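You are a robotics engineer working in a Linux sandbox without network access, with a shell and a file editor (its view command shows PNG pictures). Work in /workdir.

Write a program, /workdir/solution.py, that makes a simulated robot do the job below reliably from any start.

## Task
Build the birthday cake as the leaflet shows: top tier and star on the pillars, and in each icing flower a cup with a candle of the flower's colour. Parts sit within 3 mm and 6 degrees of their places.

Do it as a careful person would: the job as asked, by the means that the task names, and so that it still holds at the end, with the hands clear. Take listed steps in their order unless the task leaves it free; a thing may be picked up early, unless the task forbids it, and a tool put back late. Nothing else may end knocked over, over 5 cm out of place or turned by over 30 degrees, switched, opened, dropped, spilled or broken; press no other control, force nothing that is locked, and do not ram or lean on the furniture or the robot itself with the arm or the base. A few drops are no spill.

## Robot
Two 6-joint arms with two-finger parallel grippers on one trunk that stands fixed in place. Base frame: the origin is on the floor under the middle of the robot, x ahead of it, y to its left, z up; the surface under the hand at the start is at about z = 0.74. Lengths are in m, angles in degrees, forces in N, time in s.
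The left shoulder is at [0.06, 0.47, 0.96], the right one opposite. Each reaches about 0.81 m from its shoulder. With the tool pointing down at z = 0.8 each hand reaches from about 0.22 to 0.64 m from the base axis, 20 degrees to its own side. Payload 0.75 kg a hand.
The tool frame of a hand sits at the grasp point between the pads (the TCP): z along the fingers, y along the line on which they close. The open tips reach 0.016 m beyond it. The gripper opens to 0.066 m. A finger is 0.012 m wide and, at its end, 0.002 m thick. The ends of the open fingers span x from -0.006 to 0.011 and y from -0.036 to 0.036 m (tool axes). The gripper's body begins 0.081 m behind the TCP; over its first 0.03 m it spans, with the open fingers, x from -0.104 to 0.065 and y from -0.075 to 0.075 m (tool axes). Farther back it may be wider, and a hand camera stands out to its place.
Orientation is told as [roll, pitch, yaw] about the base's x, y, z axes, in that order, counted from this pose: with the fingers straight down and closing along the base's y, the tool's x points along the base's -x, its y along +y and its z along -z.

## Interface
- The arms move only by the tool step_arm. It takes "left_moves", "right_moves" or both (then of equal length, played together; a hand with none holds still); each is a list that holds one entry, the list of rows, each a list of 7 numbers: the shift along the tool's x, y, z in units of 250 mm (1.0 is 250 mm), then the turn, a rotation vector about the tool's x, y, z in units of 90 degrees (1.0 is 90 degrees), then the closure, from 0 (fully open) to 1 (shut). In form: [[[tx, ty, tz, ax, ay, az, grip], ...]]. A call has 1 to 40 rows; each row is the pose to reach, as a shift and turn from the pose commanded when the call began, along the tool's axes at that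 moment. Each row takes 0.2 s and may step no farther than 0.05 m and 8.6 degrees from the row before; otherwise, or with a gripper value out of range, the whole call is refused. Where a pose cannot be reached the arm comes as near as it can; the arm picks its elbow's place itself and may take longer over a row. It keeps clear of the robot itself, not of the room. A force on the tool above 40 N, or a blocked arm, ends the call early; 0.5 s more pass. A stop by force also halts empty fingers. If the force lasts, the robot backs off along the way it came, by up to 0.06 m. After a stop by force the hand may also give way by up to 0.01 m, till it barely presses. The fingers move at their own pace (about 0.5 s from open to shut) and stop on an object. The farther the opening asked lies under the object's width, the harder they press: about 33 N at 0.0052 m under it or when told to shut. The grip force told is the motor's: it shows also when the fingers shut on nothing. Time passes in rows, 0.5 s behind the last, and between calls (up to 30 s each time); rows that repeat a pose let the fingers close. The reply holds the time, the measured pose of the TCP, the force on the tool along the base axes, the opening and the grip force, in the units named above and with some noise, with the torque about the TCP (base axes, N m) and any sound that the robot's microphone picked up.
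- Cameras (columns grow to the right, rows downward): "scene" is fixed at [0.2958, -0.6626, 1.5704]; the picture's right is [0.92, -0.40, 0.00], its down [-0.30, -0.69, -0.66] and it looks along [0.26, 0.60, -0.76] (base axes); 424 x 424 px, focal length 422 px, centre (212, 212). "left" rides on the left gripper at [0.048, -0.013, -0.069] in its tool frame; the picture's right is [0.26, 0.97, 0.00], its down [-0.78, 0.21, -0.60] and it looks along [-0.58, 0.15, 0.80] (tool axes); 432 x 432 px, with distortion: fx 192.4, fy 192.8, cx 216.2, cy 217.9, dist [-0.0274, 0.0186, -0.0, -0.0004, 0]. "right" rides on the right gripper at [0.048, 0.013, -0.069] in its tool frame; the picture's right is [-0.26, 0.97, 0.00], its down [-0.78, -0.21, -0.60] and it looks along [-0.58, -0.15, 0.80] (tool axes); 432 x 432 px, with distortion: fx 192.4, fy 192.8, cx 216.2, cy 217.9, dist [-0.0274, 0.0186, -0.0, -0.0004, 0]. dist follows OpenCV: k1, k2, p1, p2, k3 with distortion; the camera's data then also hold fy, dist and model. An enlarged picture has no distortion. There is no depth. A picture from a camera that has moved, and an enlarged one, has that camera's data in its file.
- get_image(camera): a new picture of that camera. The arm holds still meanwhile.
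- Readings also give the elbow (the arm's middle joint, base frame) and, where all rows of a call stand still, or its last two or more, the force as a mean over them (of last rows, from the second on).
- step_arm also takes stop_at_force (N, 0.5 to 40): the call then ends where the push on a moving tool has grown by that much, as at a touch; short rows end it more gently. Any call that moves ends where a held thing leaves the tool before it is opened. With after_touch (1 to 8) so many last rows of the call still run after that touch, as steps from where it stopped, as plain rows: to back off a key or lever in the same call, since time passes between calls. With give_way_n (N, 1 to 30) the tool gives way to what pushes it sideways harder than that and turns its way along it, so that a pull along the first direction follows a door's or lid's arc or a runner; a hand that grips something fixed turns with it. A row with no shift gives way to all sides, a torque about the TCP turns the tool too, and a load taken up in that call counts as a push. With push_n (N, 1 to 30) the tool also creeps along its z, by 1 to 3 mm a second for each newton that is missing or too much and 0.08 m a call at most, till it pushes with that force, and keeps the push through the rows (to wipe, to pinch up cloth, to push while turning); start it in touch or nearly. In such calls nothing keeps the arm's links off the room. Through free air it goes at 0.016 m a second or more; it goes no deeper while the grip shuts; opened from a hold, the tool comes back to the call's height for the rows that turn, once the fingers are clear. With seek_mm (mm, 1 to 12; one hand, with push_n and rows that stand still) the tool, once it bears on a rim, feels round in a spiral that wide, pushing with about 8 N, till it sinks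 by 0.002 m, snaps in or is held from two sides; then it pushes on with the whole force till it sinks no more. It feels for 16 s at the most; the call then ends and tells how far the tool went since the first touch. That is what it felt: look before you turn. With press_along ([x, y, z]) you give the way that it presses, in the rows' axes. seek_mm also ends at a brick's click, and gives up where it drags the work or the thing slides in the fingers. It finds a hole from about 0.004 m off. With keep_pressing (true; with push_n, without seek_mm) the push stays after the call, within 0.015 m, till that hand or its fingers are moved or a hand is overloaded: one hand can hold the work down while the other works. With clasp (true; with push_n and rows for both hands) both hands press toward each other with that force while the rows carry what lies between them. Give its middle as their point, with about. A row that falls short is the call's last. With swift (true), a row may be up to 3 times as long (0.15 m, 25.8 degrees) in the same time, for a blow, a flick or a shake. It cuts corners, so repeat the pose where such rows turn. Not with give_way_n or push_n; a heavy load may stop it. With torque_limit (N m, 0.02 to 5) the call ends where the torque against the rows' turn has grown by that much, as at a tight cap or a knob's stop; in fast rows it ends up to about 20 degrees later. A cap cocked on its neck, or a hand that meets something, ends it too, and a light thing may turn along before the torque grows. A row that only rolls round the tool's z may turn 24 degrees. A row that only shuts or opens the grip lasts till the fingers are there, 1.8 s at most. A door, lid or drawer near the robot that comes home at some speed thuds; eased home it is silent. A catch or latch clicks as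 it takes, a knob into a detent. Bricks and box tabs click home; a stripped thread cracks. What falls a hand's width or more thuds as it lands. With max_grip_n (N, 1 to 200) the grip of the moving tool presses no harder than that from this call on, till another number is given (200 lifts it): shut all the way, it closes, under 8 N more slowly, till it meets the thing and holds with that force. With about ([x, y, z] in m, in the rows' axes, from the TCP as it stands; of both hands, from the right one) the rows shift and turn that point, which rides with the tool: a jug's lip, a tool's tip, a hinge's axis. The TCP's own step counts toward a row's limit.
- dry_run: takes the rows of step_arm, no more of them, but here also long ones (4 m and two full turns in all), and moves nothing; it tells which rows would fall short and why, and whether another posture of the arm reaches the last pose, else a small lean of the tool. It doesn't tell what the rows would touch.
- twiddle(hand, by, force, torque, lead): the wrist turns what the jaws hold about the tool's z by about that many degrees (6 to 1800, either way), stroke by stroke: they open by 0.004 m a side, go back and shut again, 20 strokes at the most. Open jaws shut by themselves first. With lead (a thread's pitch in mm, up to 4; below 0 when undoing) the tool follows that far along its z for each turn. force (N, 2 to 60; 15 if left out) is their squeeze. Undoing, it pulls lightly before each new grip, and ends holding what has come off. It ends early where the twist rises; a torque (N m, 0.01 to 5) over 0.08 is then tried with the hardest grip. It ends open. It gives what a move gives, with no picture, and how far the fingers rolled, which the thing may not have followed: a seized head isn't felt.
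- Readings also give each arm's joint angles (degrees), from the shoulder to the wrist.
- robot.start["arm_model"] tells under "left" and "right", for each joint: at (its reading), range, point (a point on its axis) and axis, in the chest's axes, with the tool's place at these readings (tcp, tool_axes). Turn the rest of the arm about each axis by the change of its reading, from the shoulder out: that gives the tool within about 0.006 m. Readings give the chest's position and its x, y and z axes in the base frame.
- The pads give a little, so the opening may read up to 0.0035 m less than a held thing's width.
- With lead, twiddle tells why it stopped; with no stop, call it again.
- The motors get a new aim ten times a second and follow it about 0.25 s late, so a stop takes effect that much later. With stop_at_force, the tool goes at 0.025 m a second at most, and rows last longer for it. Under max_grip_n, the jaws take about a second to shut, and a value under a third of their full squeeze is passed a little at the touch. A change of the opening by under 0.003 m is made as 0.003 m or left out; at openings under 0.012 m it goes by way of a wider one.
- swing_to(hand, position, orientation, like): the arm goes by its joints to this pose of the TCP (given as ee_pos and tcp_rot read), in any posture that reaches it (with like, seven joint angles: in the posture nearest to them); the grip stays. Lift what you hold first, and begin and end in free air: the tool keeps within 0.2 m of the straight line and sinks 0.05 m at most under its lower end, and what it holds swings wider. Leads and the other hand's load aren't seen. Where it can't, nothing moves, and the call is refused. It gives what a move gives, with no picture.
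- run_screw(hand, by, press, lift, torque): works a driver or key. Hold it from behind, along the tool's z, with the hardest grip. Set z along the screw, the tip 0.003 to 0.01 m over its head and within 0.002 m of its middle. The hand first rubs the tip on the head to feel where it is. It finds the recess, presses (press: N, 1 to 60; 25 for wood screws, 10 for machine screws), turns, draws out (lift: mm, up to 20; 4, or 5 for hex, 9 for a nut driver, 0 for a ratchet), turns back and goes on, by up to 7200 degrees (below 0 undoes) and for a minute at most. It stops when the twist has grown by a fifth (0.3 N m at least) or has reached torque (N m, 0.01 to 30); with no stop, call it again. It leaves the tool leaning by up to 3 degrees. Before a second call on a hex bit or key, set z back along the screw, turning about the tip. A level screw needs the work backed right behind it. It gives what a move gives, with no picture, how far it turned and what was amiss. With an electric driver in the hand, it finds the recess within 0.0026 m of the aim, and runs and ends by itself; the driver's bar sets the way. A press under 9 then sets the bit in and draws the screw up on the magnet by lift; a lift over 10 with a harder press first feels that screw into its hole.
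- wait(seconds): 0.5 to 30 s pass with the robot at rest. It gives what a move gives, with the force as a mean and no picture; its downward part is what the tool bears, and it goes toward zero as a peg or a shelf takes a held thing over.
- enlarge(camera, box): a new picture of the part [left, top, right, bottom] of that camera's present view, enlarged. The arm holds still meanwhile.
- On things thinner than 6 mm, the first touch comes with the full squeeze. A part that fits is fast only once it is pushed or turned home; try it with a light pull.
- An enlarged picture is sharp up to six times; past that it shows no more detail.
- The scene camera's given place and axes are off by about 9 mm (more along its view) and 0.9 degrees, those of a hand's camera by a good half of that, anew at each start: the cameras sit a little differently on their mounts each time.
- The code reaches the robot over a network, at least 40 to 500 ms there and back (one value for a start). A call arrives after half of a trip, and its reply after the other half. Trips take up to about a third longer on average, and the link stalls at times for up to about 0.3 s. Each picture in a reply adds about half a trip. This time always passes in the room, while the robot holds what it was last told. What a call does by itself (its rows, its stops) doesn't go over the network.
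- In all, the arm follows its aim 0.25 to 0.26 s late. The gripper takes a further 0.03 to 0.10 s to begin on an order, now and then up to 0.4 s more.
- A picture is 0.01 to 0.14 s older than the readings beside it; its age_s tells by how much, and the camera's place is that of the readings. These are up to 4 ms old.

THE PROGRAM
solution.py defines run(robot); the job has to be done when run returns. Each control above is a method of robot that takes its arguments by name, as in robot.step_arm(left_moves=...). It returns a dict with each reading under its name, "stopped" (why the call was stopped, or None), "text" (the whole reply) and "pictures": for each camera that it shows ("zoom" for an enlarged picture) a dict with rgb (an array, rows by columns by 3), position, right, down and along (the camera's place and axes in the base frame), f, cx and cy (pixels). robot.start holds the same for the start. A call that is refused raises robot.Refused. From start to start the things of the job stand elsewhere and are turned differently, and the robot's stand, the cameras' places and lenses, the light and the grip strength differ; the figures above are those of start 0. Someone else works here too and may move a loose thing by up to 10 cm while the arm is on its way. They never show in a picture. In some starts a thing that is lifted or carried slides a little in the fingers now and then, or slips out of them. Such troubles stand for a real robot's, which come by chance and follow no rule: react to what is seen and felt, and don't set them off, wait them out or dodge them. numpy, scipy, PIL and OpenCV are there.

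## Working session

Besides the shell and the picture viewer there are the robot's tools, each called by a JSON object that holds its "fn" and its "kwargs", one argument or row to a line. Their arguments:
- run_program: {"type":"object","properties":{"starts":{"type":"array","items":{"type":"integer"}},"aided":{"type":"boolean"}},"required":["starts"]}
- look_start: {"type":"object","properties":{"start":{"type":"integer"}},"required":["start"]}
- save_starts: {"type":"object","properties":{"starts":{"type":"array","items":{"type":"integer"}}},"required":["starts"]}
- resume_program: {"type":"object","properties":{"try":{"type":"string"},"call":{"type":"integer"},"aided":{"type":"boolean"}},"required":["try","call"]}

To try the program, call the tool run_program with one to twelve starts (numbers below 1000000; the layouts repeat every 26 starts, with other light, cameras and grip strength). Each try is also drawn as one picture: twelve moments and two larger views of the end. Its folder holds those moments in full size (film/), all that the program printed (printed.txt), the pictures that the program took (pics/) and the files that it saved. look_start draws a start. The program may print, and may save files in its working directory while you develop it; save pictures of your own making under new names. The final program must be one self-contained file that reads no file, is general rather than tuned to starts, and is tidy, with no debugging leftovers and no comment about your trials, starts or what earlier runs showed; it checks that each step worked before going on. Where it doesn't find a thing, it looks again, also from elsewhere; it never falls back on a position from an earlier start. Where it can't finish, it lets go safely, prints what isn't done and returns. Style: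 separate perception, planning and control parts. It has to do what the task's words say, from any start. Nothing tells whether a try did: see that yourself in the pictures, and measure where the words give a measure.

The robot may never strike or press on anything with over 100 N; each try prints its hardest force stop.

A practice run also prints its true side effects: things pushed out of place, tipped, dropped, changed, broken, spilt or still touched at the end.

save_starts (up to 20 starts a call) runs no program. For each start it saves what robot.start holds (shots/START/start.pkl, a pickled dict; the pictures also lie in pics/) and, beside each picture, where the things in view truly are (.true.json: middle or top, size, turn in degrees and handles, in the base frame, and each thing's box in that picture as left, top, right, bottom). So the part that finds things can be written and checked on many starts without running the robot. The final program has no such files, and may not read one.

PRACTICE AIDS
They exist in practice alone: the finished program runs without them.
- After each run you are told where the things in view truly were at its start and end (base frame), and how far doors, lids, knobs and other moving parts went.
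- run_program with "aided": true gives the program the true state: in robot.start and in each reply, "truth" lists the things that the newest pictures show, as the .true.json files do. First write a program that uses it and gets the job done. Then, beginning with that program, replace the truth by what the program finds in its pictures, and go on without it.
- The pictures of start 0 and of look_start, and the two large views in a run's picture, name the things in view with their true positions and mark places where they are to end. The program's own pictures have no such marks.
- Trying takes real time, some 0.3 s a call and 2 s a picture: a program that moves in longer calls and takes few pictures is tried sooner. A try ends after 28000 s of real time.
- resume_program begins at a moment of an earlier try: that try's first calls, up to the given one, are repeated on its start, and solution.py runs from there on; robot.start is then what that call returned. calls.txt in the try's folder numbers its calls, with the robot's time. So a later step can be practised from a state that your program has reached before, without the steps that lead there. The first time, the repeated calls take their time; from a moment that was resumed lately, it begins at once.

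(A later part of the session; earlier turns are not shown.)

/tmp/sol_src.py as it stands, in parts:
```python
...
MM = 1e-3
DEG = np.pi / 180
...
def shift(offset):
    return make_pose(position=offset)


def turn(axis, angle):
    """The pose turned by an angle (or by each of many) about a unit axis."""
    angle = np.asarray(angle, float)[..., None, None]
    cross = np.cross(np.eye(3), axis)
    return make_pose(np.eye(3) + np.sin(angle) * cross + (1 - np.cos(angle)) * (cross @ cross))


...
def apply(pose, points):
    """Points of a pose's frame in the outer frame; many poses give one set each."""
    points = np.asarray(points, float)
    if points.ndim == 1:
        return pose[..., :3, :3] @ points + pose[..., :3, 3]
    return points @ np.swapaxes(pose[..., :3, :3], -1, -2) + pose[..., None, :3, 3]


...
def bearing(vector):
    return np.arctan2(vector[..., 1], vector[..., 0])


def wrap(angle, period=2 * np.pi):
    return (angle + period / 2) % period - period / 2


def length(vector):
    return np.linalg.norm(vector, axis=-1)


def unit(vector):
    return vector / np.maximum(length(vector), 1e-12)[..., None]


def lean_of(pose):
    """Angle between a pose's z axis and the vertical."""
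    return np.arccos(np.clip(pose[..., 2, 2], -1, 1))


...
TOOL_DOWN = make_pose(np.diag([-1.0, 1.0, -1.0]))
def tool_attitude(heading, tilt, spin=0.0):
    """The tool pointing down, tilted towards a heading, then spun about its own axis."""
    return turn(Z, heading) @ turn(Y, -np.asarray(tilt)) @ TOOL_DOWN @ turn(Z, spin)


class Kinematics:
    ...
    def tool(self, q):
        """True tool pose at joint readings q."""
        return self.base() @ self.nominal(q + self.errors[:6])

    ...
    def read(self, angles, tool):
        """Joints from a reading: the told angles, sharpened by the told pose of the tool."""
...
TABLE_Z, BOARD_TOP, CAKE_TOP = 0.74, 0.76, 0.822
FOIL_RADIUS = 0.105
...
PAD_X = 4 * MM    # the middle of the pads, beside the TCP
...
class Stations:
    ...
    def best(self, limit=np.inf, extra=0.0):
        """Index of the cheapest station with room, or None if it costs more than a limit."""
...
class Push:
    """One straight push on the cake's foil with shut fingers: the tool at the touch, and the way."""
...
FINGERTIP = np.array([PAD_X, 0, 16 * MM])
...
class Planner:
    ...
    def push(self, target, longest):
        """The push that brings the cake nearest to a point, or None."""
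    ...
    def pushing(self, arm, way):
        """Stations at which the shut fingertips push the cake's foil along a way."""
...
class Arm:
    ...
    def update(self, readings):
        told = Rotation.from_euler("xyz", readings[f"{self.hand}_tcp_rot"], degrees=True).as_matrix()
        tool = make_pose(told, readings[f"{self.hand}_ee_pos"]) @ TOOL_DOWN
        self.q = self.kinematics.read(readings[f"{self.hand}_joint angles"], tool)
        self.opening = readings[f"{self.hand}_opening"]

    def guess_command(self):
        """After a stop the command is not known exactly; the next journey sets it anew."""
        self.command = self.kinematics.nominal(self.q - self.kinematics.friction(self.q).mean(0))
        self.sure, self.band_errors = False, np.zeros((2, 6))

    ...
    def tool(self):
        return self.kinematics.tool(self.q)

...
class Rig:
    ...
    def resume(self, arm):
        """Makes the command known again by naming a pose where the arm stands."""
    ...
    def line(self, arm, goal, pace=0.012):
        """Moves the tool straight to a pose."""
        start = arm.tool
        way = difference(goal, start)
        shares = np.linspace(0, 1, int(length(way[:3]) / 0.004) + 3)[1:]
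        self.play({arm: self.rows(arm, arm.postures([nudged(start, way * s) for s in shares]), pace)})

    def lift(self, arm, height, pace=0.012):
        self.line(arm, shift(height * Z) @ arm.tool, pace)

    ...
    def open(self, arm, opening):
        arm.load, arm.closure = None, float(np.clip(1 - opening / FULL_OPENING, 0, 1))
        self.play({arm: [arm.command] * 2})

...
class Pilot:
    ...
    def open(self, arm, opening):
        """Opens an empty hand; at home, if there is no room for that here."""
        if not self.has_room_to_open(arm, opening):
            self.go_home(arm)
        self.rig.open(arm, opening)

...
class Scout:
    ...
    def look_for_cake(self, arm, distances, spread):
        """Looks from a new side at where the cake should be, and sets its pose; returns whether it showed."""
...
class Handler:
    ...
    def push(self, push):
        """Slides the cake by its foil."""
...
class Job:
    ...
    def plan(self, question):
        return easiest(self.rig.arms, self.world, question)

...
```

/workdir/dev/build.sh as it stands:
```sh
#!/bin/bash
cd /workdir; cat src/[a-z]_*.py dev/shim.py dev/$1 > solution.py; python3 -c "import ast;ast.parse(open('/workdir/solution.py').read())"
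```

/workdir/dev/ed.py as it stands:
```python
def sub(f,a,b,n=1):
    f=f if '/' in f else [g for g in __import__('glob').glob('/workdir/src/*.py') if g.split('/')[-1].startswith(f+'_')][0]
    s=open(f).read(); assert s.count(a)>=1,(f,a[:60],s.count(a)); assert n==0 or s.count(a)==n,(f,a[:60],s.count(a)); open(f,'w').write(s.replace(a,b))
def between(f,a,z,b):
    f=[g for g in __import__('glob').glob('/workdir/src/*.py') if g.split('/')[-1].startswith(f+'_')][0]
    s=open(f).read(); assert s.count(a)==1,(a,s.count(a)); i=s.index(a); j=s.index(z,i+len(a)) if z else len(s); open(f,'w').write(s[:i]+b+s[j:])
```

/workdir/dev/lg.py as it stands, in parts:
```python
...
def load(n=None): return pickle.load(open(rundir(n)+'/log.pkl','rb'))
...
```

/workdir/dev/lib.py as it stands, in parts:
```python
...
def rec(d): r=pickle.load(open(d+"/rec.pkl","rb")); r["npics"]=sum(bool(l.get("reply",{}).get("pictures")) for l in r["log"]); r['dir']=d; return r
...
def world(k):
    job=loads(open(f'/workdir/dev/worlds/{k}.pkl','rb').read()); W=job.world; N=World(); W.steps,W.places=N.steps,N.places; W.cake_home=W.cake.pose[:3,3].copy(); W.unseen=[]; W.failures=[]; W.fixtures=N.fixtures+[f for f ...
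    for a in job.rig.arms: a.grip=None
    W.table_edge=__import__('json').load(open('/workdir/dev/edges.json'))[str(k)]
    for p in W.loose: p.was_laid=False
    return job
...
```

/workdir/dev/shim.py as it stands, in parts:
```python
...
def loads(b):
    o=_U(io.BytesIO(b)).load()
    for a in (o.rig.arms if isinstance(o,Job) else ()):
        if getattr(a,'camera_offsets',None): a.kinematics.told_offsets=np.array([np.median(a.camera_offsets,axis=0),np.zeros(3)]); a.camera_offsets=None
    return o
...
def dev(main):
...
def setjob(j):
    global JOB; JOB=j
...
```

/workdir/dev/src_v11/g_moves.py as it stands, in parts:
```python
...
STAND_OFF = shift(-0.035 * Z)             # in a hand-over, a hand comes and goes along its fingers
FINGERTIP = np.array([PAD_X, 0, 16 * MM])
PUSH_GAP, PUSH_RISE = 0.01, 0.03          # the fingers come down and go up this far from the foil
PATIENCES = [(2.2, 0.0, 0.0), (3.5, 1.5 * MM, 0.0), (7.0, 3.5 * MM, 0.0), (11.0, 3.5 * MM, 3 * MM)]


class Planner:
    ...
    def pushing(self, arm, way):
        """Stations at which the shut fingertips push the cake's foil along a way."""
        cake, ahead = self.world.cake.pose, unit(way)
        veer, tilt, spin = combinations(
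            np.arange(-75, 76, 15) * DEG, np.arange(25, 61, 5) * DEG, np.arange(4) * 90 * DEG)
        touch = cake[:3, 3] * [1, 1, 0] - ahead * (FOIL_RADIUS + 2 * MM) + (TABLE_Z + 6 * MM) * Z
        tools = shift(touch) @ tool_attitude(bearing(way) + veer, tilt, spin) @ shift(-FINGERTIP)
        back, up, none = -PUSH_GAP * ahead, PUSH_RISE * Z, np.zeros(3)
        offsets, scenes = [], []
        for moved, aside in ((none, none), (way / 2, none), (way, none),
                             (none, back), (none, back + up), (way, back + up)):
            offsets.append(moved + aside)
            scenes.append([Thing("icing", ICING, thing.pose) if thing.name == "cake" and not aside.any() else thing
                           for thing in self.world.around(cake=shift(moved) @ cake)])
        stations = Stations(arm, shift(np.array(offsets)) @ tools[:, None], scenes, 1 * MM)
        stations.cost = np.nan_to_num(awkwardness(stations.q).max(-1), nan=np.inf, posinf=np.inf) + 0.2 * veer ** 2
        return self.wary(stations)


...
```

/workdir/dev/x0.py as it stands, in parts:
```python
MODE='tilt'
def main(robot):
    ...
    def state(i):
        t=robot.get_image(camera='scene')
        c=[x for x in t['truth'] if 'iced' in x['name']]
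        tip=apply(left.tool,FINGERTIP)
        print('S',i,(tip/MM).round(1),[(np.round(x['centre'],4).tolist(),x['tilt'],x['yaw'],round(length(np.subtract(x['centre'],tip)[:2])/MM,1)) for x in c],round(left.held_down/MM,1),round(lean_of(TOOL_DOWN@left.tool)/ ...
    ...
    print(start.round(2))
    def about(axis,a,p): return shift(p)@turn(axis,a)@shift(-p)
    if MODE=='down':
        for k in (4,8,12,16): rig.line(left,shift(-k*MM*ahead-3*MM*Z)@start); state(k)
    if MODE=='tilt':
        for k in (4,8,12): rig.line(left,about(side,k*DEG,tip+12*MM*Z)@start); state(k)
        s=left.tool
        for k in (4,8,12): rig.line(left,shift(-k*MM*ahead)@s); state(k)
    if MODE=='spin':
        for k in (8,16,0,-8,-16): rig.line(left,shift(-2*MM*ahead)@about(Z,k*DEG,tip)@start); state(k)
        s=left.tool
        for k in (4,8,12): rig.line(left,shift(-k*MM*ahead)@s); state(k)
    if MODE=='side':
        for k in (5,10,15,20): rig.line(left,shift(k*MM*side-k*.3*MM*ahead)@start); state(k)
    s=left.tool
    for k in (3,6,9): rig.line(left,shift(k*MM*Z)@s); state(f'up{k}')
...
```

{"fn": "resume_program", "kwargs": {
  "try": "070_start191",
  "call": 1715,
  "aided": true
}}

```text
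start 191: the program ran to its end; ended at 2603 s after 37 calls; force stops 0; side effects: party cake is still touched; picture: runs/076_start191/film.png
truly, at the start (base frame, m): iced birthday cake middle [0.588, -0.034, 0.781], turned 179.0 degrees; spiked pillar middle [0.525, -0.284, 0.789], turned -94.0 degrees; spiked pillar middle [0.585, -0.288, 0.789], turned -94.0 degrees; spiked pillar middle [0.581, -0.343, 0.789], turned -94.0 degrees; separator plate middle [0.698, -0.326, 0.774], turned -94.0 degrees; small top tier middle [0.571, -0.42, 0.784], turned -94.0 degrees; gold star topper middle [0.721, -0.428, 0.774], turned -94.0 degrees; candle cup middle [0.436, 0.124, 0.747], turned -161.0 degrees; candle cup middle [0.413, 0.139, 0.755], turned 73.0 degrees; candle cup middle [0.407, 0.289, 0.755], turned 71.0 degrees; candle cup middle [0.504, 0.381, 0.747], turned 71.0 degrees; candle cup middle [0.391, 0.282, 0.747], turned 54.0 degrees
truly, at the end (base frame, m): iced birthday cake middle [0.546, -0.035, 0.781], turned -175.0 degrees; spiked pillar middle [0.569, -0.007, 0.833], turned -8.0 degrees; spiked pillar middle [0.518, -0.012, 0.833], turned -25.0 degrees; spiked pillar middle [0.574, -0.059, 0.832], turned 78.0 degrees; spiked pillar middle [0.523, -0.063, 0.833], turned 56.0 degrees; separator plate middle [0.545, -0.035, 0.886], turned -86.0 degrees; small top tier middle [0.545, -0.035, 0.9], turned 151.0 degrees; gold star topper middle [0.547, -0.034, 0.938], turned 2.0 degrees; candle cup middle [0.518, -0.094, 0.821], turned -24.0 degrees; pink striped candle middle [0.48, -0.041, 0.855], turned 5.0 degrees; candle cup middle [0.612, -0.029, 0.821], turned -115.0 degrees; blue striped candle middle [0.518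, -0.094, 0.855], turned -127.0 degrees; candle cup middle [0.584, -0.089, 0.821], turned -25.0 degrees; candle cup middle [0.509, 0.019, 0.822], turned 5.0 degrees; pink striped candle middle [0.611, -0.03, 0.855], turned -174.0 degrees; candle cup middle [0.481, -0.041, 0.821], turned -175.0 degrees

calls 37 pics 14 sim 2602 real 106 in calls 106
```

```bash
cd /workdir; cut -c1-200 runs/076_start191/full.txt | tail -22
```

```text
S 1725 [432.6  -9.9 743. ] [([0.526, -0.029, 0.781], 0, -175.0, np.float64(95.4))] 126.2 24.7
S 1726 [438.5 -11.8 743.1] [([0.531, -0.031, 0.781], 0, -174.0, np.float64(94.4))] 125.9 24.9
S 1727 [444.4 -13.3 743.4] [([0.537, -0.032, 0.781], 0, -174.0, np.float64(94.5))] 125.4 24.9
S 1728 [448.  -15.3 743.1] [([0.541, -0.034, 0.781], 0, -174.0, np.float64(94.9))] 125.5 24.9
S 1729 [453.1 -15.8 742.4] [([0.545, -0.035, 0.781], 0, -174.0, np.float64(93.9))] 126.1 25.0
S 1730 [460.  -16.  742.3] [([0.551, -0.036, 0.781], 0, -175.0, np.float64(93.2))] 126.0 25.0
S 1731 [466.4 -16.8 741.9] [([0.555, -0.038, 0.781], 0, -175.0, np.float64(91.1))] 126.2 25.0
[[ 0.42  0.82  0.39  0.46]
 [ 0.91 -0.38 -0.17 -0.02]
 [ 0.    0.42 -0.91  0.76]
 [ 0.    0.    0.    1.  ]]
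S 4 [465.6 -15.5 741.6] [([0.56, -0.04, 0.781], 0, -175.0, np.float64(97.6))] -2.6 25.1
S 8 [464.  -14.  741.8] [([0.559, -0.04, 0.781], 0, -175.0, np.float64(98.5))] -2.7 25.6
S 12 [459.4 -12.8 741.9] [([0.554, -0.038, 0.781], 0, -175.0, np.float64(97.9))] -3.0 25.3
S 16 [455.4 -11.9 741.9] [([0.55, -0.037, 0.781], 0, -175.0, np.float64(97.9))] -2.5 25.4
S up3 [451.9 -11.6 741.9] [([0.547, -0.036, 0.781], 0, -175.0, np.float64(98.2))] -2.5 24.8
S up6 [451.7 -11.3 741.8] [([0.546, -0.036, 0.781], 0, -175.0, np.float64(97.5))] 2.4 24.8
S up9 [451.2  -9.8 741.9] [([0.546, -0.035, 0.781], 0, -175.0, np.float64(98.1))] 11.2 24.3
```

```bash
cd /workdir/dev; (echo "MODE='tilt'"; cat x20.py) > x0.py; ./build.sh x0.py
```

```text
(no output)
```

{"fn": "resume_program", "kwargs": {
  "try": "070_start191",
  "call": 1715,
  "aided": true
}}

```text
start 191: the program ran to its end; ended at 2599 s after 30 calls; force stops 1, the hardest at 40 N; side effects: party cake is still touched; picture: runs/077_start191/film.png
truly, at the start (base frame, m): iced birthday cake middle [0.588, -0.034, 0.781], turned 179.0 degrees; spiked pillar middle [0.525, -0.284, 0.789], turned -94.0 degrees; spiked pillar middle [0.585, -0.288, 0.789], turned -94.0 degrees; spiked pillar middle [0.581, -0.343, 0.789], turned -94.0 degrees; separator plate middle [0.698, -0.326, 0.774], turned -94.0 degrees; small top tier middle [0.571, -0.42, 0.784], turned -94.0 degrees; gold star topper middle [0.721, -0.428, 0.774], turned -94.0 degrees; candle cup middle [0.436, 0.124, 0.747], turned -161.0 degrees; candle cup middle [0.413, 0.139, 0.755], turned 73.0 degrees; candle cup middle [0.407, 0.289, 0.755], turned 71.0 degrees; candle cup middle [0.504, 0.381, 0.747], turned 71.0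 degrees; candle cup middle [0.391, 0.282, 0.747], turned 54.0 degrees
truly, at the end (base frame, m): iced birthday cake middle [0.567, -0.046, 0.789], turned -177.0 degrees; spiked pillar middle [0.595, -0.019, 0.839], turned -10.0 degrees; spiked pillar middle [0.544, -0.022, 0.842], turned -24.0 degrees; spiked pillar middle [0.598, -0.071, 0.837], turned 78.0 degrees; spiked pillar middle [0.546, -0.074, 0.841], turned 56.0 degrees; separator plate middle [0.576, -0.048, 0.894], turned -87.0 degrees; small top tier middle [0.578, -0.048, 0.907], turned 149.0 degrees; gold star topper middle [0.582, -0.05, 0.945], turned -1.0 degrees; candle cup middle [0.54, -0.105, 0.829], turned -23.0 degrees; pink striped candle middle [0.51, -0.051, 0.867], turned 3.0 degrees; candle cup middle [0.636, -0.043, 0.824], turned -116.0 degrees; blue striped candle middle [0.545, -0.108, 0.863], turned -127.0 degrees; candle cup middle [0.606, -0.102, 0.825], turned -24.0 degrees; yellow striped candle middle [0.54, 0.007, 0.866], turned 114.0 degrees; candle cup middle [0.534, 0.009, 0.833], turned 4.0 degrees; pink striped candle middle [0.641, -0.045, 0.857], turned -174.0 degrees
, 'stopped in row 5 (left hand): the force on the tool passed its limit at 40 N (the readings are from after the stop); the commanded pose is now the measured one']
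Traceback (most recent call last):

calls 30 pics 10 sim 2599 real 83 in calls 83
```

```bash
cd /workdir; d=$(ls -d runs/*_start191 | tail -1); echo $d; cut -c1-200 $d/full.txt | tail -22
```

```text
runs/077_start191
[[ 0.42  0.82  0.38  0.46]
 [ 0.91 -0.38 -0.17 -0.02]
 [ 0.    0.42 -0.91  0.76]
 [ 0.    0.    0.    1.  ]]
S 4 [464.5 -15.5 742.1] [([0.56, -0.039, 0.781], 0, -175.0, np.float64(98.4))] -0.4 20.8
S 8 [470.  -16.8 751.2] [([0.566, -0.044, 0.786], 3, -177.0, np.float64(99.8))] -5.1 18.1
S 12 [471.2 -20.8 759.7] [([0.569, -0.047, 0.79], 5, -177.0, np.float64(101.2))] -19.5 15.8
   ! 30 step_arm stopped in row 5 (left hand): the force on the tool passed its limit at 40 N (the readings are from after the stop); the commanded pose is now the measured one ["left joints allow a t
Traceback (most recent call last):
  File "solution.py", line 3067, in run
    try: main(REC)
         ~~~~^^^^^
  File "solution.py", line 3138, in main
    for k in (4,8,12): rig.line(left,shift(-k*MM*ahead)@s); state(k)
                       ~~~~~~~~^^^^^^^^^^^^^^^^^^^^^^^^^^^
  File "solution.py", line 2178, in line
    self.play({arm: self.rows(arm, arm.postures([nudged(start, way * s) for s in shares]), pace)})
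    ~~~~~~~~~^^^^^^^^^^^^^^^^^^^^^^^^^^^^^^^^^^^^^^^^^^^^^^^^^^^^^^^^^^^^^^^^^^^^^^^^^^^^^^^^^^^^^
  File "solution.py", line 2141, in play
    raise Trouble(f"the arm was stopped: {reply['stopped']}")
<run_path>.Trouble: the arm was stopped: stopped in row 5 (left hand): the force on the tool passed its limit at 40 N (the readings are from after the stop); the commanded pose is now the measured one
```

```bash
cd /workdir/dev; cat > t61.py <<'EOF'
from lib import *
import glob,re,pickle,collections
C=collections.Counter()
for d in sorted(glob.glob('/workdir/runs/0[4-7]*_start*')):
    try: r=pickle.load(open(d+'/rec.pkl','rb'))
    except Exception: continue
    if len(r['log'])<900: continue
    txt=open(d+'/full.txt',errors='ignore').read()
    for m in re.finditer(r'@(\d+) \d+ PUSH (\w+) (\S+) (\S+) ',txt):
        n=int(m[1]); h=m[2]; way=unit(np.array([float(m[3]),float(m[4]),0]))
        job=loads([k for k in r['marks'] if k[0]==n and k[1]=='move'][-1][2]); arm=job.rig.arms[h=='right']
        zs=[]
        for l in r['log'][n:n+45]:
            p=l.get('reply',{})
            if l['name'] in('enlarge','get_image'): break
            if h+'_ee_pos' in p:
                arm.update(p); zs.append((apply(arm.tool,FINGERTIP)[2],arm.tool))
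        low=[t for z,t in zs if z<.748]
        if len(low)<3: continue
        T=low[len(low)//2]; tilt=lean_of(TOOL_DOWN@T)/DEG; f=unit(T[:3,2]*[1,1,0])
        veer=wrap(bearing(f)-bearing(way),2*np.pi)/DEG
        back=abs(T[:3,1]@f)>.5
        C[(int(round(tilt/5)*5),'back' if back else 'side',int(abs(round(veer/15)*15))//30*30)]+=1
for k in sorted(C): print(k,C[k],end=' | ')
EOF
python3 t61.py
```

```text
(25, 'back', 0) 49 | (25, 'side', 0) 3 | (25, 'side', 30) 4 | (30, 'back', 0) 18 | (30, 'back', 30) 14 | (30, 'side', 0) 3 | (30, 'side', 30) 5 | (35, 'back', 30) 47 | (35, 'side', 0) 1 | (35, 'side', 30) 18 | (40, 'back', 30) 6 | (40, 'side', 30) 13 | (45, 'back', 30) 3 | (45, 'back', 60) 8 | (45, 'side', 60) 1 | (50, 'side', 30) 2 | (50, 'side', 60) 49 | 
```

```bash
cd /workdir/dev; python3 - <<'P'
s=open('x20.py').read()
s=s.replace("    if MODE=='spin':","""    if MODE=='lean':
        for k in (4,8,12,16): rig.line(left,shift(-k/4*MM*ahead)@about(side,-k*DEG,tip)@start); state(k)
        s=left.tool
        for k in (4,8,12): rig.line(left,shift(-k*MM*ahead)@s); state(k)
    if MODE=='spin':""")
open('x20.py','w').write(s)
P
(echo "MODE='lean'"; cat x20.py) > x0.py; ./build.sh x0.py
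```

```text
(no output)
```

{"fn": "resume_program", "kwargs": {
  "try": "070_start191",
  "call": 1715,
  "aided": true
}}

```text
start 191: the program ran to its end; ended at 2608 s after 43 calls; force stops 1, the hardest at 40 N; side effects: party cake is still touched; picture: runs/078_start191/film.png
truly, at the start (base frame, m): iced birthday cake middle [0.588, -0.034, 0.781], turned 179.0 degrees; spiked pillar middle [0.525, -0.284, 0.789], turned -94.0 degrees; spiked pillar middle [0.585, -0.288, 0.789], turned -94.0 degrees; spiked pillar middle [0.581, -0.343, 0.789], turned -94.0 degrees; separator plate middle [0.698, -0.326, 0.774], turned -94.0 degrees; small top tier middle [0.571, -0.42, 0.784], turned -94.0 degrees; gold star topper middle [0.721, -0.428, 0.774], turned -94.0 degrees; candle cup middle [0.436, 0.124, 0.747], turned -161.0 degrees; candle cup middle [0.413, 0.139, 0.755], turned 73.0 degrees; candle cup middle [0.407, 0.289, 0.755], turned 71.0 degrees; candle cup middle [0.504, 0.381, 0.747], turned 71.0 degrees; candle cup middle [0.391, 0.282, 0.747], turned 54.0 degrees
truly, at the end (base frame, m): iced birthday cake middle [0.527, -0.04, 0.782], turned -176.0 degrees; spiked pillar middle [0.551, -0.013, 0.833], turned -8.0 degrees; spiked pillar middle [0.5, -0.017, 0.834], turned -25.0 degrees; spiked pillar middle [0.555, -0.064, 0.833], turned 78.0 degrees; spiked pillar middle [0.503, -0.068, 0.833], turned 54.0 degrees; separator plate middle [0.527, -0.041, 0.887], turned -86.0 degrees; small top tier middle [0.526, -0.041, 0.901], turned 150.0 degrees; gold star topper middle [0.528, -0.041, 0.939], turned 0.0 degrees; candle cup middle [0.498, -0.1, 0.822], turned -28.0 degrees; pink striped candle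 middle [0.462, -0.046, 0.856], turned 4.0 degrees; candle cup middle [0.593, -0.035, 0.822], turned -116.0 degrees; blue striped candle middle [0.498, -0.1, 0.856], turned -131.0 degrees; candle cup middle [0.564, -0.095, 0.821], turned -32.0 degrees; pink striped candle middle [0.593, -0.035, 0.856], turned -175.0 degrees; candle cup middle [0.462, -0.045, 0.823], turned -176.0 degrees; yellow striped candle middle [0.564, -0.096, 0.855], turned -131.0 degrees
ops so far: 1, the hardest at 40 N', 'stopped in row 1 (left hand): the force on the tool passed its limit at 40 N (the readings are from after the stop); the commanded pose is now the measured one']

calls 43 pics 17 sim 2607 real 136 in calls 136
```

```bash
cd /workdir; d=$(ls -d runs/*_start191 | tail -1); echo $d; cut -c1-200 $d/full.txt | grep "^S" | tail -12; cd dev; (echo "MODE='spin'"; cat x20.py) > x0.py; ./build.sh x0.py
```

```text
runs/078_start191
S 1730 [460.6 -15.7 742. ] [([0.551, -0.036, 0.781], 0, -175.0, np.float64(92.7))] 126.3 25.1
S 1731 [464.4 -14.8 742. ] [([0.558, -0.039, 0.781], 0, -175.0, np.float64(96.7))] 126.1 24.4
S 4 [460.5 -13.9 741.8] [([0.554, -0.039, 0.781], 0, -175.0, np.float64(96.8))] 0.6 27.3
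S 8 [457.2 -16.1 742. ] [([0.551, -0.042, 0.781], 0, -176.0, np.float64(97.4))] 1.9 31.8
S 12 [453.4 -17.4 741.8] [([0.548, -0.042, 0.781], 0, -175.0, np.float64(97.8))] 2.0 35.4
S 16 [450.5 -19.  741.9] [([0.545, -0.044, 0.781], 0, -175.0, np.float64(97.8))] 0.6 39.3
S 4 [443.6 -18.1 741.7] [([0.537, -0.044, 0.781], 0, -176.0, np.float64(96.9))] 0.6 39.1
S 8 [437.  -18.1 741.9] [([0.53, -0.043, 0.781], 0, -175.0, np.float64(96.3))] 0.7 39.1
S 12 [432.9 -17.7 741.9] [([0.527, -0.043, 0.781], 0, -176.0, np.float64(97.5))] 0.9 39.1
S up3 [429.5 -15.4 741.7] [([0.523, -0.04, 0.781], 0, -175.0, np.float64(96.7))] 0.6 38.3
S up6 [428.8 -13.6 742.9] [([0.526, -0.038, 0.782], 0, -175.0, np.float64(100.3))] 4.7 38.1
S up9 [431.6 -13.8 743.3] [([0.527, -0.04, 0.782], 1, -176.0, np.float64(98.9))] 7.5 38.3
```

{"fn": "resume_program", "kwargs": {
  "try": "070_start191",
  "call": 1715,
  "aided": true
}}

```text
start 191: the program ran to its end; ended at 2608 s after 45 calls; force stops 0; side effects: party cake is still touched; picture: runs/079_start191/film.png
truly, at the start (base frame, m): iced birthday cake middle [0.588, -0.034, 0.781], turned 179.0 degrees; spiked pillar middle [0.525, -0.284, 0.789], turned -94.0 degrees; spiked pillar middle [0.585, -0.288, 0.789], turned -94.0 degrees; spiked pillar middle [0.581, -0.343, 0.789], turned -94.0 degrees; separator plate middle [0.698, -0.326, 0.774], turned -94.0 degrees; small top tier middle [0.571, -0.42, 0.784], turned -94.0 degrees; gold star topper middle [0.721, -0.428, 0.774], turned -94.0 degrees; candle cup middle [0.436, 0.124, 0.747], turned -161.0 degrees; candle cup middle [0.413, 0.139, 0.755], turned 73.0 degrees; candle cup middle [0.407, 0.289, 0.755], turned 71.0 degrees; candle cup middle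 [0.504, 0.381, 0.747], turned 71.0 degrees; candle cup middle [0.391, 0.282, 0.747], turned 54.0 degrees
truly, at the end (base frame, m): iced birthday cake middle [0.54, -0.056, 0.781], turned 171.0 degrees; spiked pillar middle [0.57, -0.034, 0.832], turned -22.0 degrees; spiked pillar middle [0.519, -0.026, 0.832], turned -39.0 degrees; spiked pillar middle [0.561, -0.085, 0.832], turned 65.0 degrees; spiked pillar middle [0.511, -0.077, 0.832], turned 42.0 degrees; separator plate middle [0.54, -0.056, 0.886], turned -100.0 degrees; small top tier middle [0.54, -0.055, 0.9], turned 136.0 degrees; gold star topper middle [0.541, -0.055, 0.938], turned -12.0 degrees; candle cup middle [0.498, -0.106, 0.821], turned -38.0 degrees; pink striped candle middle [0.475, -0.045, 0.855], turned -10.0 degrees; candle cup middle [0.605, -0.066, 0.821], turned -129.0 degrees; blue striped candle middle [0.499, -0.106, 0.855], turned -142.0 degrees; candle cup middle [0.563, -0.117, 0.821], turned -40.0 degrees; yellow striped candle middle [0.517, 0.006, 0.855], turned 101.0 degrees; candle cup middle [0.517, 0.006, 0.821], turned -10.0 degrees; pink striped candle middle [0.605, -0.066, 0.855], turned 172.0 degrees

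calls 45 pics 18 sim 2608 real 120 in calls 120
```

```bash
cd /workdir; d=$(ls -d runs/*_start191 | tail -1); echo $d; cut -c1-200 $d/full.txt | grep "^S" | tail -13
```

```text
runs/079_start191
S 1730 [460.3 -15.2 742.1] [([0.55, -0.036, 0.781], 0, -175.0, np.float64(92.0))] 126.2 24.9
S 1731 [466.2 -16.9 742.1] [([0.555, -0.037, 0.781], 0, -175.0, np.float64(91.1))] 126.0 24.9
S 8 [463.5 -19.3 742. ] [([0.561, -0.033, 0.781], 0, -169.0, np.float64(98.4))] 0.6 24.7
S 16 [461.6 -19.5 742.3] [([0.56, -0.017, 0.781], 0, -160.0, np.float64(98.4))] 0.5 24.7
S 0 [463.  -15.4 742.2] [([0.558, -0.037, 0.781], 0, -173.0, np.float64(97.5))] -0.2 24.4
S -8 [465.2 -13.7 742. ] [([0.556, -0.049, 0.781], 0, 179.0, np.float64(97.4))] 0.6 24.6
S -16 [467.1 -13.1 741.9] [([0.552, -0.061, 0.781], 0, 171.0, np.float64(97.5))] 0.2 24.5
S 4 [466.1 -11.4 741.9] [([0.55, -0.061, 0.781], 0, 170.0, np.float64(97.5))] 0.3 24.8
S 8 [463.1  -9.3 742.2] [([0.547, -0.059, 0.781], 0, 170.0, np.float64(97.5))] -0.1 24.9
S 12 [459.   -8.4 742.2] [([0.544, -0.057, 0.781], 0, 171.0, np.float64(97.9))] 0.0 24.5
S up3 [457.2  -7.8 742.2] [([0.542, -0.057, 0.781], 0, 171.0, np.float64(98.0))] 2.7 24.1
S up6 [456.   -7.2 741.9] [([0.541, -0.056, 0.781], 0, 171.0, np.float64(98.0))] 7.9 23.7
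S up9 [455.8  -6.8 741.9] [([0.54, -0.056, 0.781], 0, 171.0, np.float64(97.5))] 16.0 23.6
```

```bash
cd /workdir/dev; cat > e52.py <<'EOF'
from ed import *
sub('g',"""        touch = cake[:3, 3] * [1, 1, 0] - ahead * (FOIL_RADIUS + 2 * MM) + (TABLE_Z + 6 * MM) * Z
        tools = shift(touch) @ tool_attitude(bearing(way) + veer, tilt, spin) @ shift(-FINGERTIP)
""","""        attitudes = tool_attitude(bearing(way) + veer, tilt, spin)
        heights = TABLE_Z + PUSH_HEIGHT - np.abs(attitudes[:, 2, :2]) @ TIP_SPAN / 2
        touches = cake[:3, 3] * [1, 1, 0] - ahead * (FOIL_RADIUS + 2 * MM) + np.outer(heights, Z)
        tools = shift(touches) @ attitudes @ shift(-FINGERTIP)
""")
sub('g',"""FINGERTIP = np.array([PAD_X, 0, 16 * MM])
""","""FINGERTIP = np.array([PAD_X, 0, 16 * MM])
TIP_SPAN = np.array([8.5, 4]) * MM        # of the end of the shut fingers, along the tool's x and y
PUSH_HEIGHT = 9 * MM                      # of its upper edge: under the foil's top, with the tips off the table
""")
EOF
python3 e52.py; cat > x21.py <<'EOF'
def main(robot):
    r=pickle.load(open('/workdir/runs/070_start191/rec.pkl','rb'))
    job=loads([m for m in r['marks'] if m[0]==1703 and m[1]=='move'][0][2]); job.rig.robot=robot; setjob(job); rig=job.rig
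    left,right=job.rig.arms
    for a in job.rig.arms: a.update(robot.start); a.guess_command()
    left.closure=1.0
    def state(i):
        t=robot.get_image(camera='scene')
        c=[x for x in t['truth'] if 'iced' in x['name']]
        tip=apply(left.tool,FINGERTIP)
        print('\nS',i,(tip/MM).round(1),[(np.round(x['centre'],4).tolist(),x['tilt'],x['yaw'],round(length(np.subtract(x['centre'],tip)[:2])/MM,1)) for x in c],round(left.held_down/MM,1),round(lean_of(TOOL_DOWN@left.tool)/DEG,1))
    rig.resume(left); rig.lift(left,0.03)
    ease=rig.ease
    def e(*a): state('end'); ease(*a); state('eased')
    rig.ease=e
    for target in (job.world.cake_home, job.world.cake_home-[.09,-.016,0], job.world.cake_home):
        job.handler.push(job.plan(lambda p:p.push(np.array(target),0.09))); state('lifted')
        job.scout.look_for_cake(left,(0.2,0.25),0.03)
        if NPUSH==1: break
run=dev(main)
EOF
(echo "NPUSH=3"; cat x21.py) > x0.py; ./build.sh x0.py
```

```text
(no output)
```

{"fn": "resume_program", "kwargs": {
  "try": "070_start191",
  "call": 1715,
  "aided": true
}}

```text
start 191: the program ran to its end; ended at 2606 s after 32 calls; force stops 1, the hardest at 40 N; side effects: party cake is still touched; picture: runs/080_start191/film.png
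truly, at the start (base frame, m): iced birthday cake middle [0.588, -0.034, 0.781], turned 179.0 degrees; spiked pillar middle [0.525, -0.284, 0.789], turned -94.0 degrees; spiked pillar middle [0.585, -0.288, 0.789], turned -94.0 degrees; spiked pillar middle [0.581, -0.343, 0.789], turned -94.0 degrees; separator plate middle [0.698, -0.326, 0.774], turned -94.0 degrees; small top tier middle [0.571, -0.42, 0.784], turned -94.0 degrees; gold star topper middle [0.721, -0.428, 0.774], turned -94.0 degrees; candle cup middle [0.436, 0.124, 0.747], turned -161.0 degrees; candle cup middle [0.413, 0.139, 0.755], turned 73.0 degrees; candle cup middle [0.407, 0.289, 0.755], turned 71.0 degrees; candle cup middle [0.504, 0.381, 0.747], turned 71.0 degrees; candle cup middle [0.391, 0.282, 0.747], turned 54.0 degrees
truly, at the end (base frame, m): iced birthday cake middle [0.545, -0.023, 0.781], turned -178.0 degrees; spiked pillar middle [0.57, 0.004, 0.832], turned -13.0 degrees; spiked pillar middle [0.519, 0.003, 0.832], turned -27.0 degrees; spiked pillar middle [0.571, -0.048, 0.832], turned 78.0 degrees; spiked pillar middle [0.52, -0.049, 0.832], turned 42.0 degrees; separator plate middle [0.544, -0.022, 0.886], turned -88.0 degrees; small top tier middle [0.544, -0.021, 0.9], turned 170.0 degrees; gold star topper middle [0.544, -0.023, 0.938], turned 20.0 degrees; candle cup middle [0.514, -0.081, 0.821], turned -18.0 degrees; pink striped candle middle [0.401, -0.062, 0.743], turned 134.0 degrees; candle cup middle [0.611, -0.02, 0.821], turned -116.0 degrees; blue striped candle middle [0.514, -0.081, 0.855], turned -131.0 degrees; candle cup middle [0.58, -0.079, 0.821], turned -22.0 degrees; candle cup middle [0.51, 0.033, 0.821], turned 1.0 degrees; pink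 striped candle middle [0.611, -0.02, 0.855], turned -150.0 degrees; candle cup middle [0.48, -0.025, 0.821], turned -175.0 degrees
, 'stopped in row 3 (left hand): the force on the tool passed its limit at 40 N (the readings are from after the stop); the commanded pose is now the measured one']
Traceback (most recent call last):

calls 32 pics 2 sim 2606 real 79 in calls 78
```

```bash
cd /workdir; d=$(ls -d runs/*_start191 | tail -1); echo $d; cut -c1-700 $d/full.txt | tail -30
```

```text
runs/080_start191
d: -0.4 1.2 6.3; 0 d: -0.3 0.9 3.3; 0 d: -0.4 0.4 1.4; 0 d: -0.2 -0.1 -0.5; 0 s: -0.4 -2.3 -2.1; 2.78 2.39 s: -0.0 -0.2 -2.9; 10.86 0 s: 0.2 1.4 -3.9; 19.25 0 s: 0.5 2.6 -4.1; 26.54 0 s: 0.6 3.4 -5.9; 35.33 0 s: 0.4 2.3 -5.4; 43.19 0 s: 0.6 3.3 -4.1; 49.76 0 s: -0.0 -0.1 -3.2; 57.05 0 s: 0.2 0.9 -2.9; 63.04 0 s: 0.0 0.0 -2.4; 70.18 0 s: -0.1 -0.5 -2.1; 76.27 0 s: 0.2 0.9 -2.4; 82.80 0 s: 0.7 3.9 -6.2; 87.26 0.20    ! 28 step_arm None ["left joints allow a turn about the tool's z of: [150.0, -190.0]", 'heard: thud']
s: 0.5 2.6 -6.2; 91.07 0 
S end [466.  -15.5 741.8] [([0.563, -0.031, 0.781], 0, -179.0, np.float64(98.2))] 2.0 29.6

S eased [457.7 -12.5 741.8] [([0.554, -0.027, 0.781], 0, -179.0, np.float64(97.4))] 8.1 29.5
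   ! 32 step_arm stopped in row 3 (left hand): the force on the tool passed its limit at 40 N (the readings are from after the stop); the commanded pose is now the measured one ["left joints allow a turn about the tool's z of: [150.0, -190.0]", 'stops so far: 1, the hardest at 40 N', 'stopped in row 3 (left hand): the force on the tool passed its limit at 40 N (the readings are from after the stop); the commanded pose is now the measured one']
Traceback (most recent call last):
  File "solution.py", line 3071, in run
    try: main(REC)
         ~~~~^^^^^
  File "solution.py", line 3129, in main
    job.handler.push(job.plan(lambda p:p.push(np.array(target),0.09))); state('lifted')
    ~~~~~~~~~~~~~~~~^^^^^^^^^^^^^^^^^^^^^^^^^^^^^^^^^^^^^^^^^^^^^^^^^^
  File "solution.py", line 2870, in push
    rig.lift(arm, PUSH_RISE)
    ~~~~~~~~^^^^^^^^^^^^^^^^
  File "solution.py", line 2185, in lift
    self.line(arm, shift(height * Z) @ arm.tool, pace)
    ~~~~~~~~~^^^^^^^^^^^^^^^^^^^^^^^^^^^^^^^^^^^^^^^^^
  File "solution.py", line 2182, in line
    self.play({arm: self.rows(arm, arm.postures([nudged(start, way * s) for s in shares]), pace)})
    ~~~~~~~~~^^^^^^^^^^^^^^^^^^^^^^^^^^^^^^^^^^^^^^^^^^^^^^^^^^^^^^^^^^^^^^^^^^^^^^^^^^^^^^^^^^^^^
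  File "solution.py", line 2145, in play
    raise Trouble(f"the arm was stopped: {reply['stopped']}")
<run_path>.Trouble: the arm was stopped: stopped in row 3 (left hand): the force on the tool passed its limit at 40 N (the readings are from after the stop); the commanded pose is now the measured one
```

View /workdir/runs/080_start191/film.png

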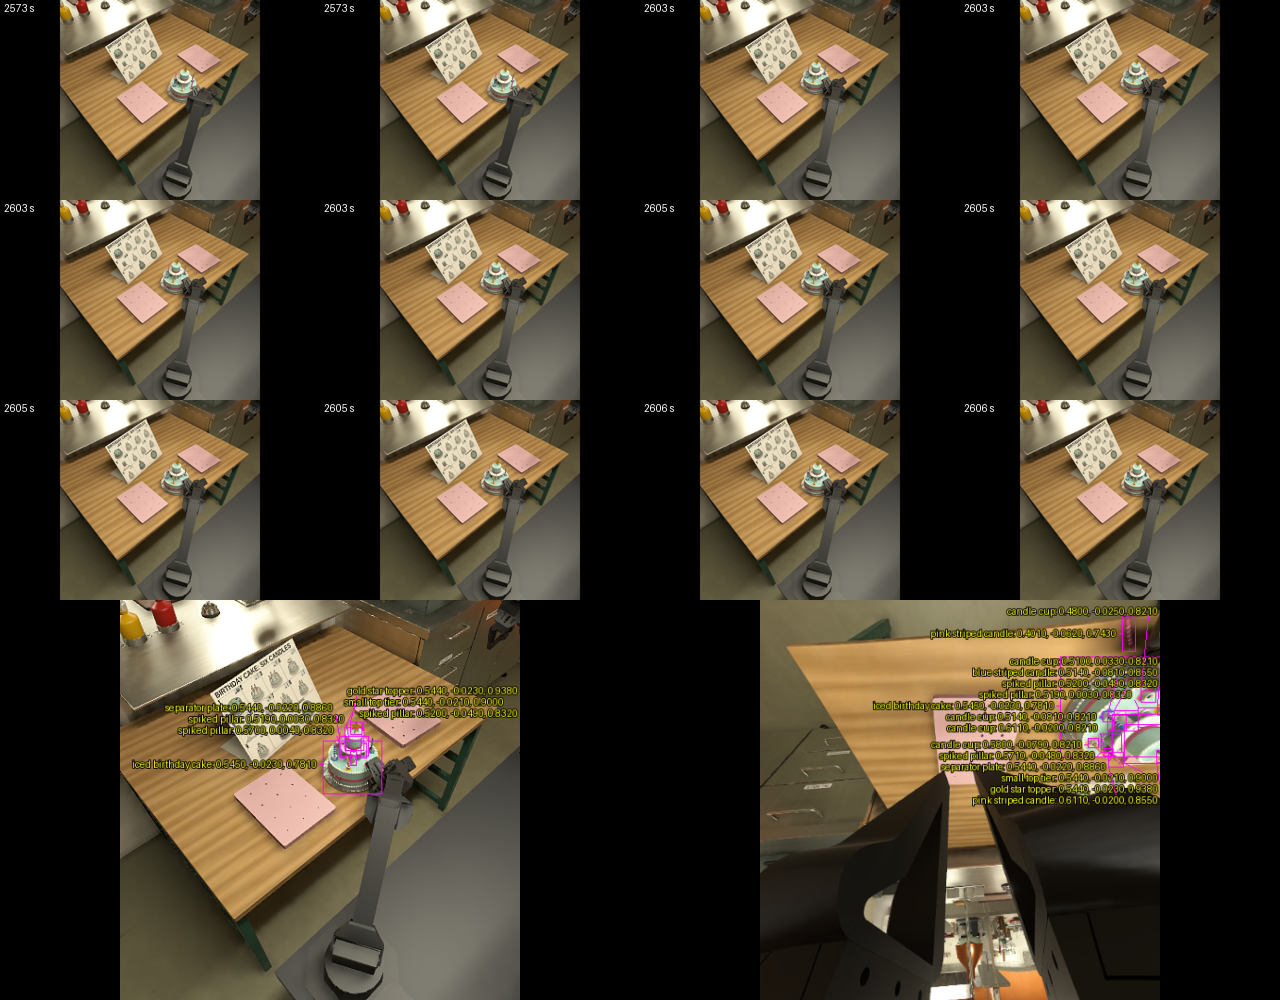

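```bash
cd /workdir/dev; python3 - <<'P'
s=open('x21.py').read()
a=s.index("    for target in"); b=s.index("run=dev")
s=s[:a]+"""    for ang,dist in WAYS:
        way=apply(turn(Z,ang*DEG),dist*X)
        def ask(p):
            st=p.pushing(left,way); i=st.best(p.limit)
            return i and Push(left,st.paths[i][0],way)
        push=job.plan(ask); print('tilt',round(lean_of(TOOL_DOWN@push.tool)/DEG),push.tool[2,:2].round(2))
        job.handler.push(push); state('lifted')
        job.scout.look_for_cake(left,(0.2,0.25),0.03)
"""+s[b:]
open('x21.py','w').write(s)
P
(echo "WAYS=[(0,.09),(180,.06),(-20,.06)]"; cat x21.py) > x0.py; ./build.sh x0.py
```

```text
(no output)
```

{"fn": "resume_program", "kwargs": {
  "try": "070_start191",
  "call": 1715,
  "aided": true
}}

```text
start 191: the program ran to its end; ended at 2604 s after 28 calls; force stops 1, the hardest at 40 N; side effects: party cake is still touched; cake star does not stay where it was left; picture: runs/081_start191/film.png
truly, at the start (base frame, m): iced birthday cake middle [0.588, -0.034, 0.781], turned 179.0 degrees; spiked pillar middle [0.525, -0.284, 0.789], turned -94.0 degrees; spiked pillar middle [0.585, -0.288, 0.789], turned -94.0 degrees; spiked pillar middle [0.581, -0.343, 0.789], turned -94.0 degrees; separator plate middle [0.698, -0.326, 0.774], turned -94.0 degrees; small top tier middle [0.571, -0.42, 0.784], turned -94.0 degrees; gold star topper middle [0.721, -0.428, 0.774], turned -94.0 degrees; candle cup middle [0.436, 0.124, 0.747], turned -161.0 degrees; candle cup middle [0.413, 0.139, 0.755], turned 73.0 degrees; candle cup middle [0.407, 0.289, 0.755], turned 71.0 degrees; candle cup middle [0.504, 0.381, 0.747], turned 71.0 degrees; candle cup middle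 [0.391, 0.282, 0.747], turned 54.0 degrees
truly, at the end (base frame, m): iced birthday cake middle [0.55, -0.001, 0.781], turned -168.0 degrees; spiked pillar middle [0.569, 0.03, 0.832], turned -7.0 degrees; spiked pillar middle [0.52, 0.02, 0.833], turned -3.0 degrees; spiked pillar middle [0.58, -0.021, 0.832], turned 82.0 degrees; spiked pillar middle [0.531, -0.031, 0.833], turned 57.0 degrees; separator plate middle [0.51, -0.011, 0.884], turned -87.0 degrees; small top tier middle [0.5, -0.012, 0.893], turned 142.0 degrees; gold star topper middle [0.473, -0.018, 0.919], turned -3.0 degrees; candle cup middle [0.529, -0.063, 0.821], turned -14.0 degrees; pink striped candle middle [0.478, -0.019, 0.855], turned -14.0 degrees; candle cup middle [0.614, 0.013, 0.821], turned -104.0 degrees; blue striped candle middle [0.527, -0.065, 0.855], turned -126.0 degrees; candle cup middle [0.593, -0.05, 0.821], turned -16.0 degrees; pink striped candle middle [0.728, 0.021, 0.743], turned -82.0 degrees; candle cup middle [0.485, -0.015, 0.822], turned 175.0 degrees; yellow striped candle middle [0.593, -0.05, 0.855], turned -128.0 degrees
, 'stopped in row 3 (left hand): the force on the tool passed its limit at 40 N (the readings are from after the stop); the commanded pose is now the measured one']
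Traceback (most recent call last):

calls 28 pics 2 sim 2604 real 63 in calls 63
```

```bash
cd /workdir; d=$(ls -d runs/*_start191 | tail -1); echo $d; cut -c1-700 $d/full.txt | grep -v "^  \|^$" | tail -16
```

```text
runs/081_start191
tilt 35 [-0.    0.57]
d: -0.6 0.9 7.6; 0 d: -0.4 0.5 4.1; 0 d: 0.4 -0.5 2.7; 0.21 d: 0.2 -0.0 0.0; 0 s: 0.0 -3.3 -1.3; 1.92 3.51 s: 0.0 -1.9 -3.7; 6.94 2.97 s: 0.0 3.5 -3.9; 17.55 0 s: 0.0 2.0 -4.1; 27.85 0 s: 0.0 4.3 -3.9; 38.12 0 s: 0.0 3.7 -3.8; 50.45 0 s: 0.0 2.7 -2.0; 62.85 0 s: 0.0 2.9 -0.5; 73.14 0 s: 0.0 2.1 -0.9; 83.96 0 s: 0.0 4.8 -4.6; 95.28 0 
S end [469.5 -16.  743.3] [([0.562, -0.014, 0.781], 0, -171.0, np.float64(92.5))] 0.5 34.9
S eased [462.6 -13.7 741.6] [([0.56, -0.006, 0.781], 0, -170.0, np.float64(97.7))] 4.6 34.3
Traceback (most recent call last):
<run_path>.Trouble: the arm was stopped: stopped in row 3 (left hand): the force on the tool passed its limit at 40 N (the readings are from after the stop); the commanded pose is now the measured one
```

```bash
cd /workdir/dev; cat > t62.py <<'EOF'
from lib import *
import glob,re,pickle,collections
for d in sorted(glob.glob('/workdir/runs/0[5-7]*_start*')):
    try: r=pickle.load(open(d+'/rec.pkl','rb'))
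    except Exception: continue
    if len(r['log'])<900: continue
    txt=open(d+'/full.txt',errors='ignore').read()
    for m in re.finditer(r'@(\d+) \d+ PUSH (\w+) (\S+) (\S+) ',txt):
        n=int(m[1]); h=m[2]; w=np.array([float(m[3]),float(m[4]),0]); way=unit(w)
        if way[0]<.3: continue
        job=loads([k for k in r['marks'] if k[0]==n and k[1]=='move'][-1][2]); arm=job.rig.arms[h=='right']
        zs=[]
        for l in r['log'][n:n+55]:
            p=l.get('reply',{})
            if l['name'] in('enlarge','get_image'): break
            if h+'_ee_pos' in p:
                arm.update(p); zs.append((apply(arm.tool,FINGERTIP),arm.tool,np.array(p[h+'_force']),p[h+'_opening'],p[h+'_gripper_force']))
        low=[b for a,b in zip(zs,zs[1:]) if b[0][2]<.750 and (b[0]-a[0])@way>2*MM]
        if len(low)<3: continue
        T=low[len(low)//2][1]; f=unit(T[:3,2]*[1,1,0])
        print(d[-12:],h[0],f'{length(w):.0f}',f'tilt {lean_of(TOOL_DOWN@T)/DEG:.0f}','back' if abs(T[:3,1]@f)>.5 else 'side','x',f'{low[0][0][0]:.2f}','F',' '.join(f'{-b[2]@way:.0f}' for b in low),'| z',' '.join(f'{(b[0][2]-.74)/MM:.0f}' for b in low),low[-1][3],low[-1][4])
EOF
python3 t62.py
```

```text
051_start169 r 70 tilt 25 back x 0.31 F 3 5 8 7 7 4 5 8 9 6 | z 5 3 4 5 0 0 3 3 2 3 0.0 24.8
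051_start174 r 40 tilt 25 back x 0.31 F 2 5 5 6 8 4 | z 6 2 2 6 4 1 0.0 25.9
051_start176 r 90 tilt 25 back x 0.31 F 5 12 12 12 11 12 12 12 12 12 12 13 13 11 15 | z 6 4 3 3 3 3 3 3 2 2 2 3 4 4 3 0.0 22.7
051_start178 l 90 tilt 25 back x 0.31 F 3 9 8 5 9 4 5 7 7 8 7 6 | z 6 2 3 5 3 1 3 4 4 3 2 1 0.0 22.6
051_start180 r 40 tilt 30 back x 0.33 F 15 -5 16 16 12 10 | z 3 4 4 5 6 5 0.0 22.7
051_start181 l 60 tilt 35 back x 0.37 F 12 21 20 19 22 21 22 21 22 22 22 24 | z 4 1 1 2 3 3 3 3 3 3 3 2 0.0 25.7
070_start182 r 90 tilt 30 back x 0.31 F 1 7 7 7 9 7 4 3 9 8 3 3 | z 4 2 3 4 3 2 2 4 4 2 3 4 0.0 17.2
070_start182 r 50 tilt 30 back x 0.39 F -1 8 9 10 11 11 8 5 11 | z 6 5 2 2 3 2 5 6 5 0.0 17.2
070_start183 l 90 tilt 30 back x 0.32 F 9 -0 10 13 4 8 9 9 10 12 6 5 | z 8 4 4 5 4 2 3 3 3 3 2 3 0.0 25.6
070_start187 l 40 tilt 40 back x 0.33 F 13 17 16 16 16 15 18 17 | z 3 0 1 3 3 3 3 3 0.0 24.0
070_start189 r 90 tilt 25 back x 0.32 F -2 9 9 9 9 9 11 10 12 11 12 13 11 | z 6 3 2 2 2 2 2 3 3 4 4 3 3 0.0 24.7
070_start189 l 60 tilt 30 back x 0.41 F 13 20 20 20 23 22 23 23 24 24 25 24 | z 5 3 3 3 3 3 3 2 2 3 2 3 0.0 25.1
070_start190 r 90 tilt 25 back x 0.31 F 1 5 3 7 6 8 5 8 8 8 | z 5 2 3 3 3 3 3 2 3 3 0.0 19.3
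070_start190 l 30 tilt 40 back x 0.43 F 16 21 25 24 24 25 25 | z 5 2 1 3 2 2 3 0.0 19.5
070_start191 l 90 tilt 25 back x 0.37 F 13 18 16 21 21 21 20 21 23 24 23 24 25 24 26 27 | z 6 4 4 4 3 1 1 2 3 3 3 3 3 3 2 2 0.0 19.4
```

```bash
cd /workdir/dev; python3 - <<'P'
s=open('x20.py').read()
s=s.replace("    if MODE=='spin':","""    if MODE=='open':
        rig.line(left,shift(-4*MM*ahead)@start); state('eased')
        rig.open(left,0.008); state('open'); print(left.opening)
        s=left.tool
        for k in (4,8,12): rig.line(left,shift(-k*MM*ahead)@s); state(k)
    if MODE=='spin':""")
open('x20.py','w').write(s)
P
(echo "MODE='open'"; cat x20.py) > x0.py; ./build.sh x0.py
```

```text
(no output)
```

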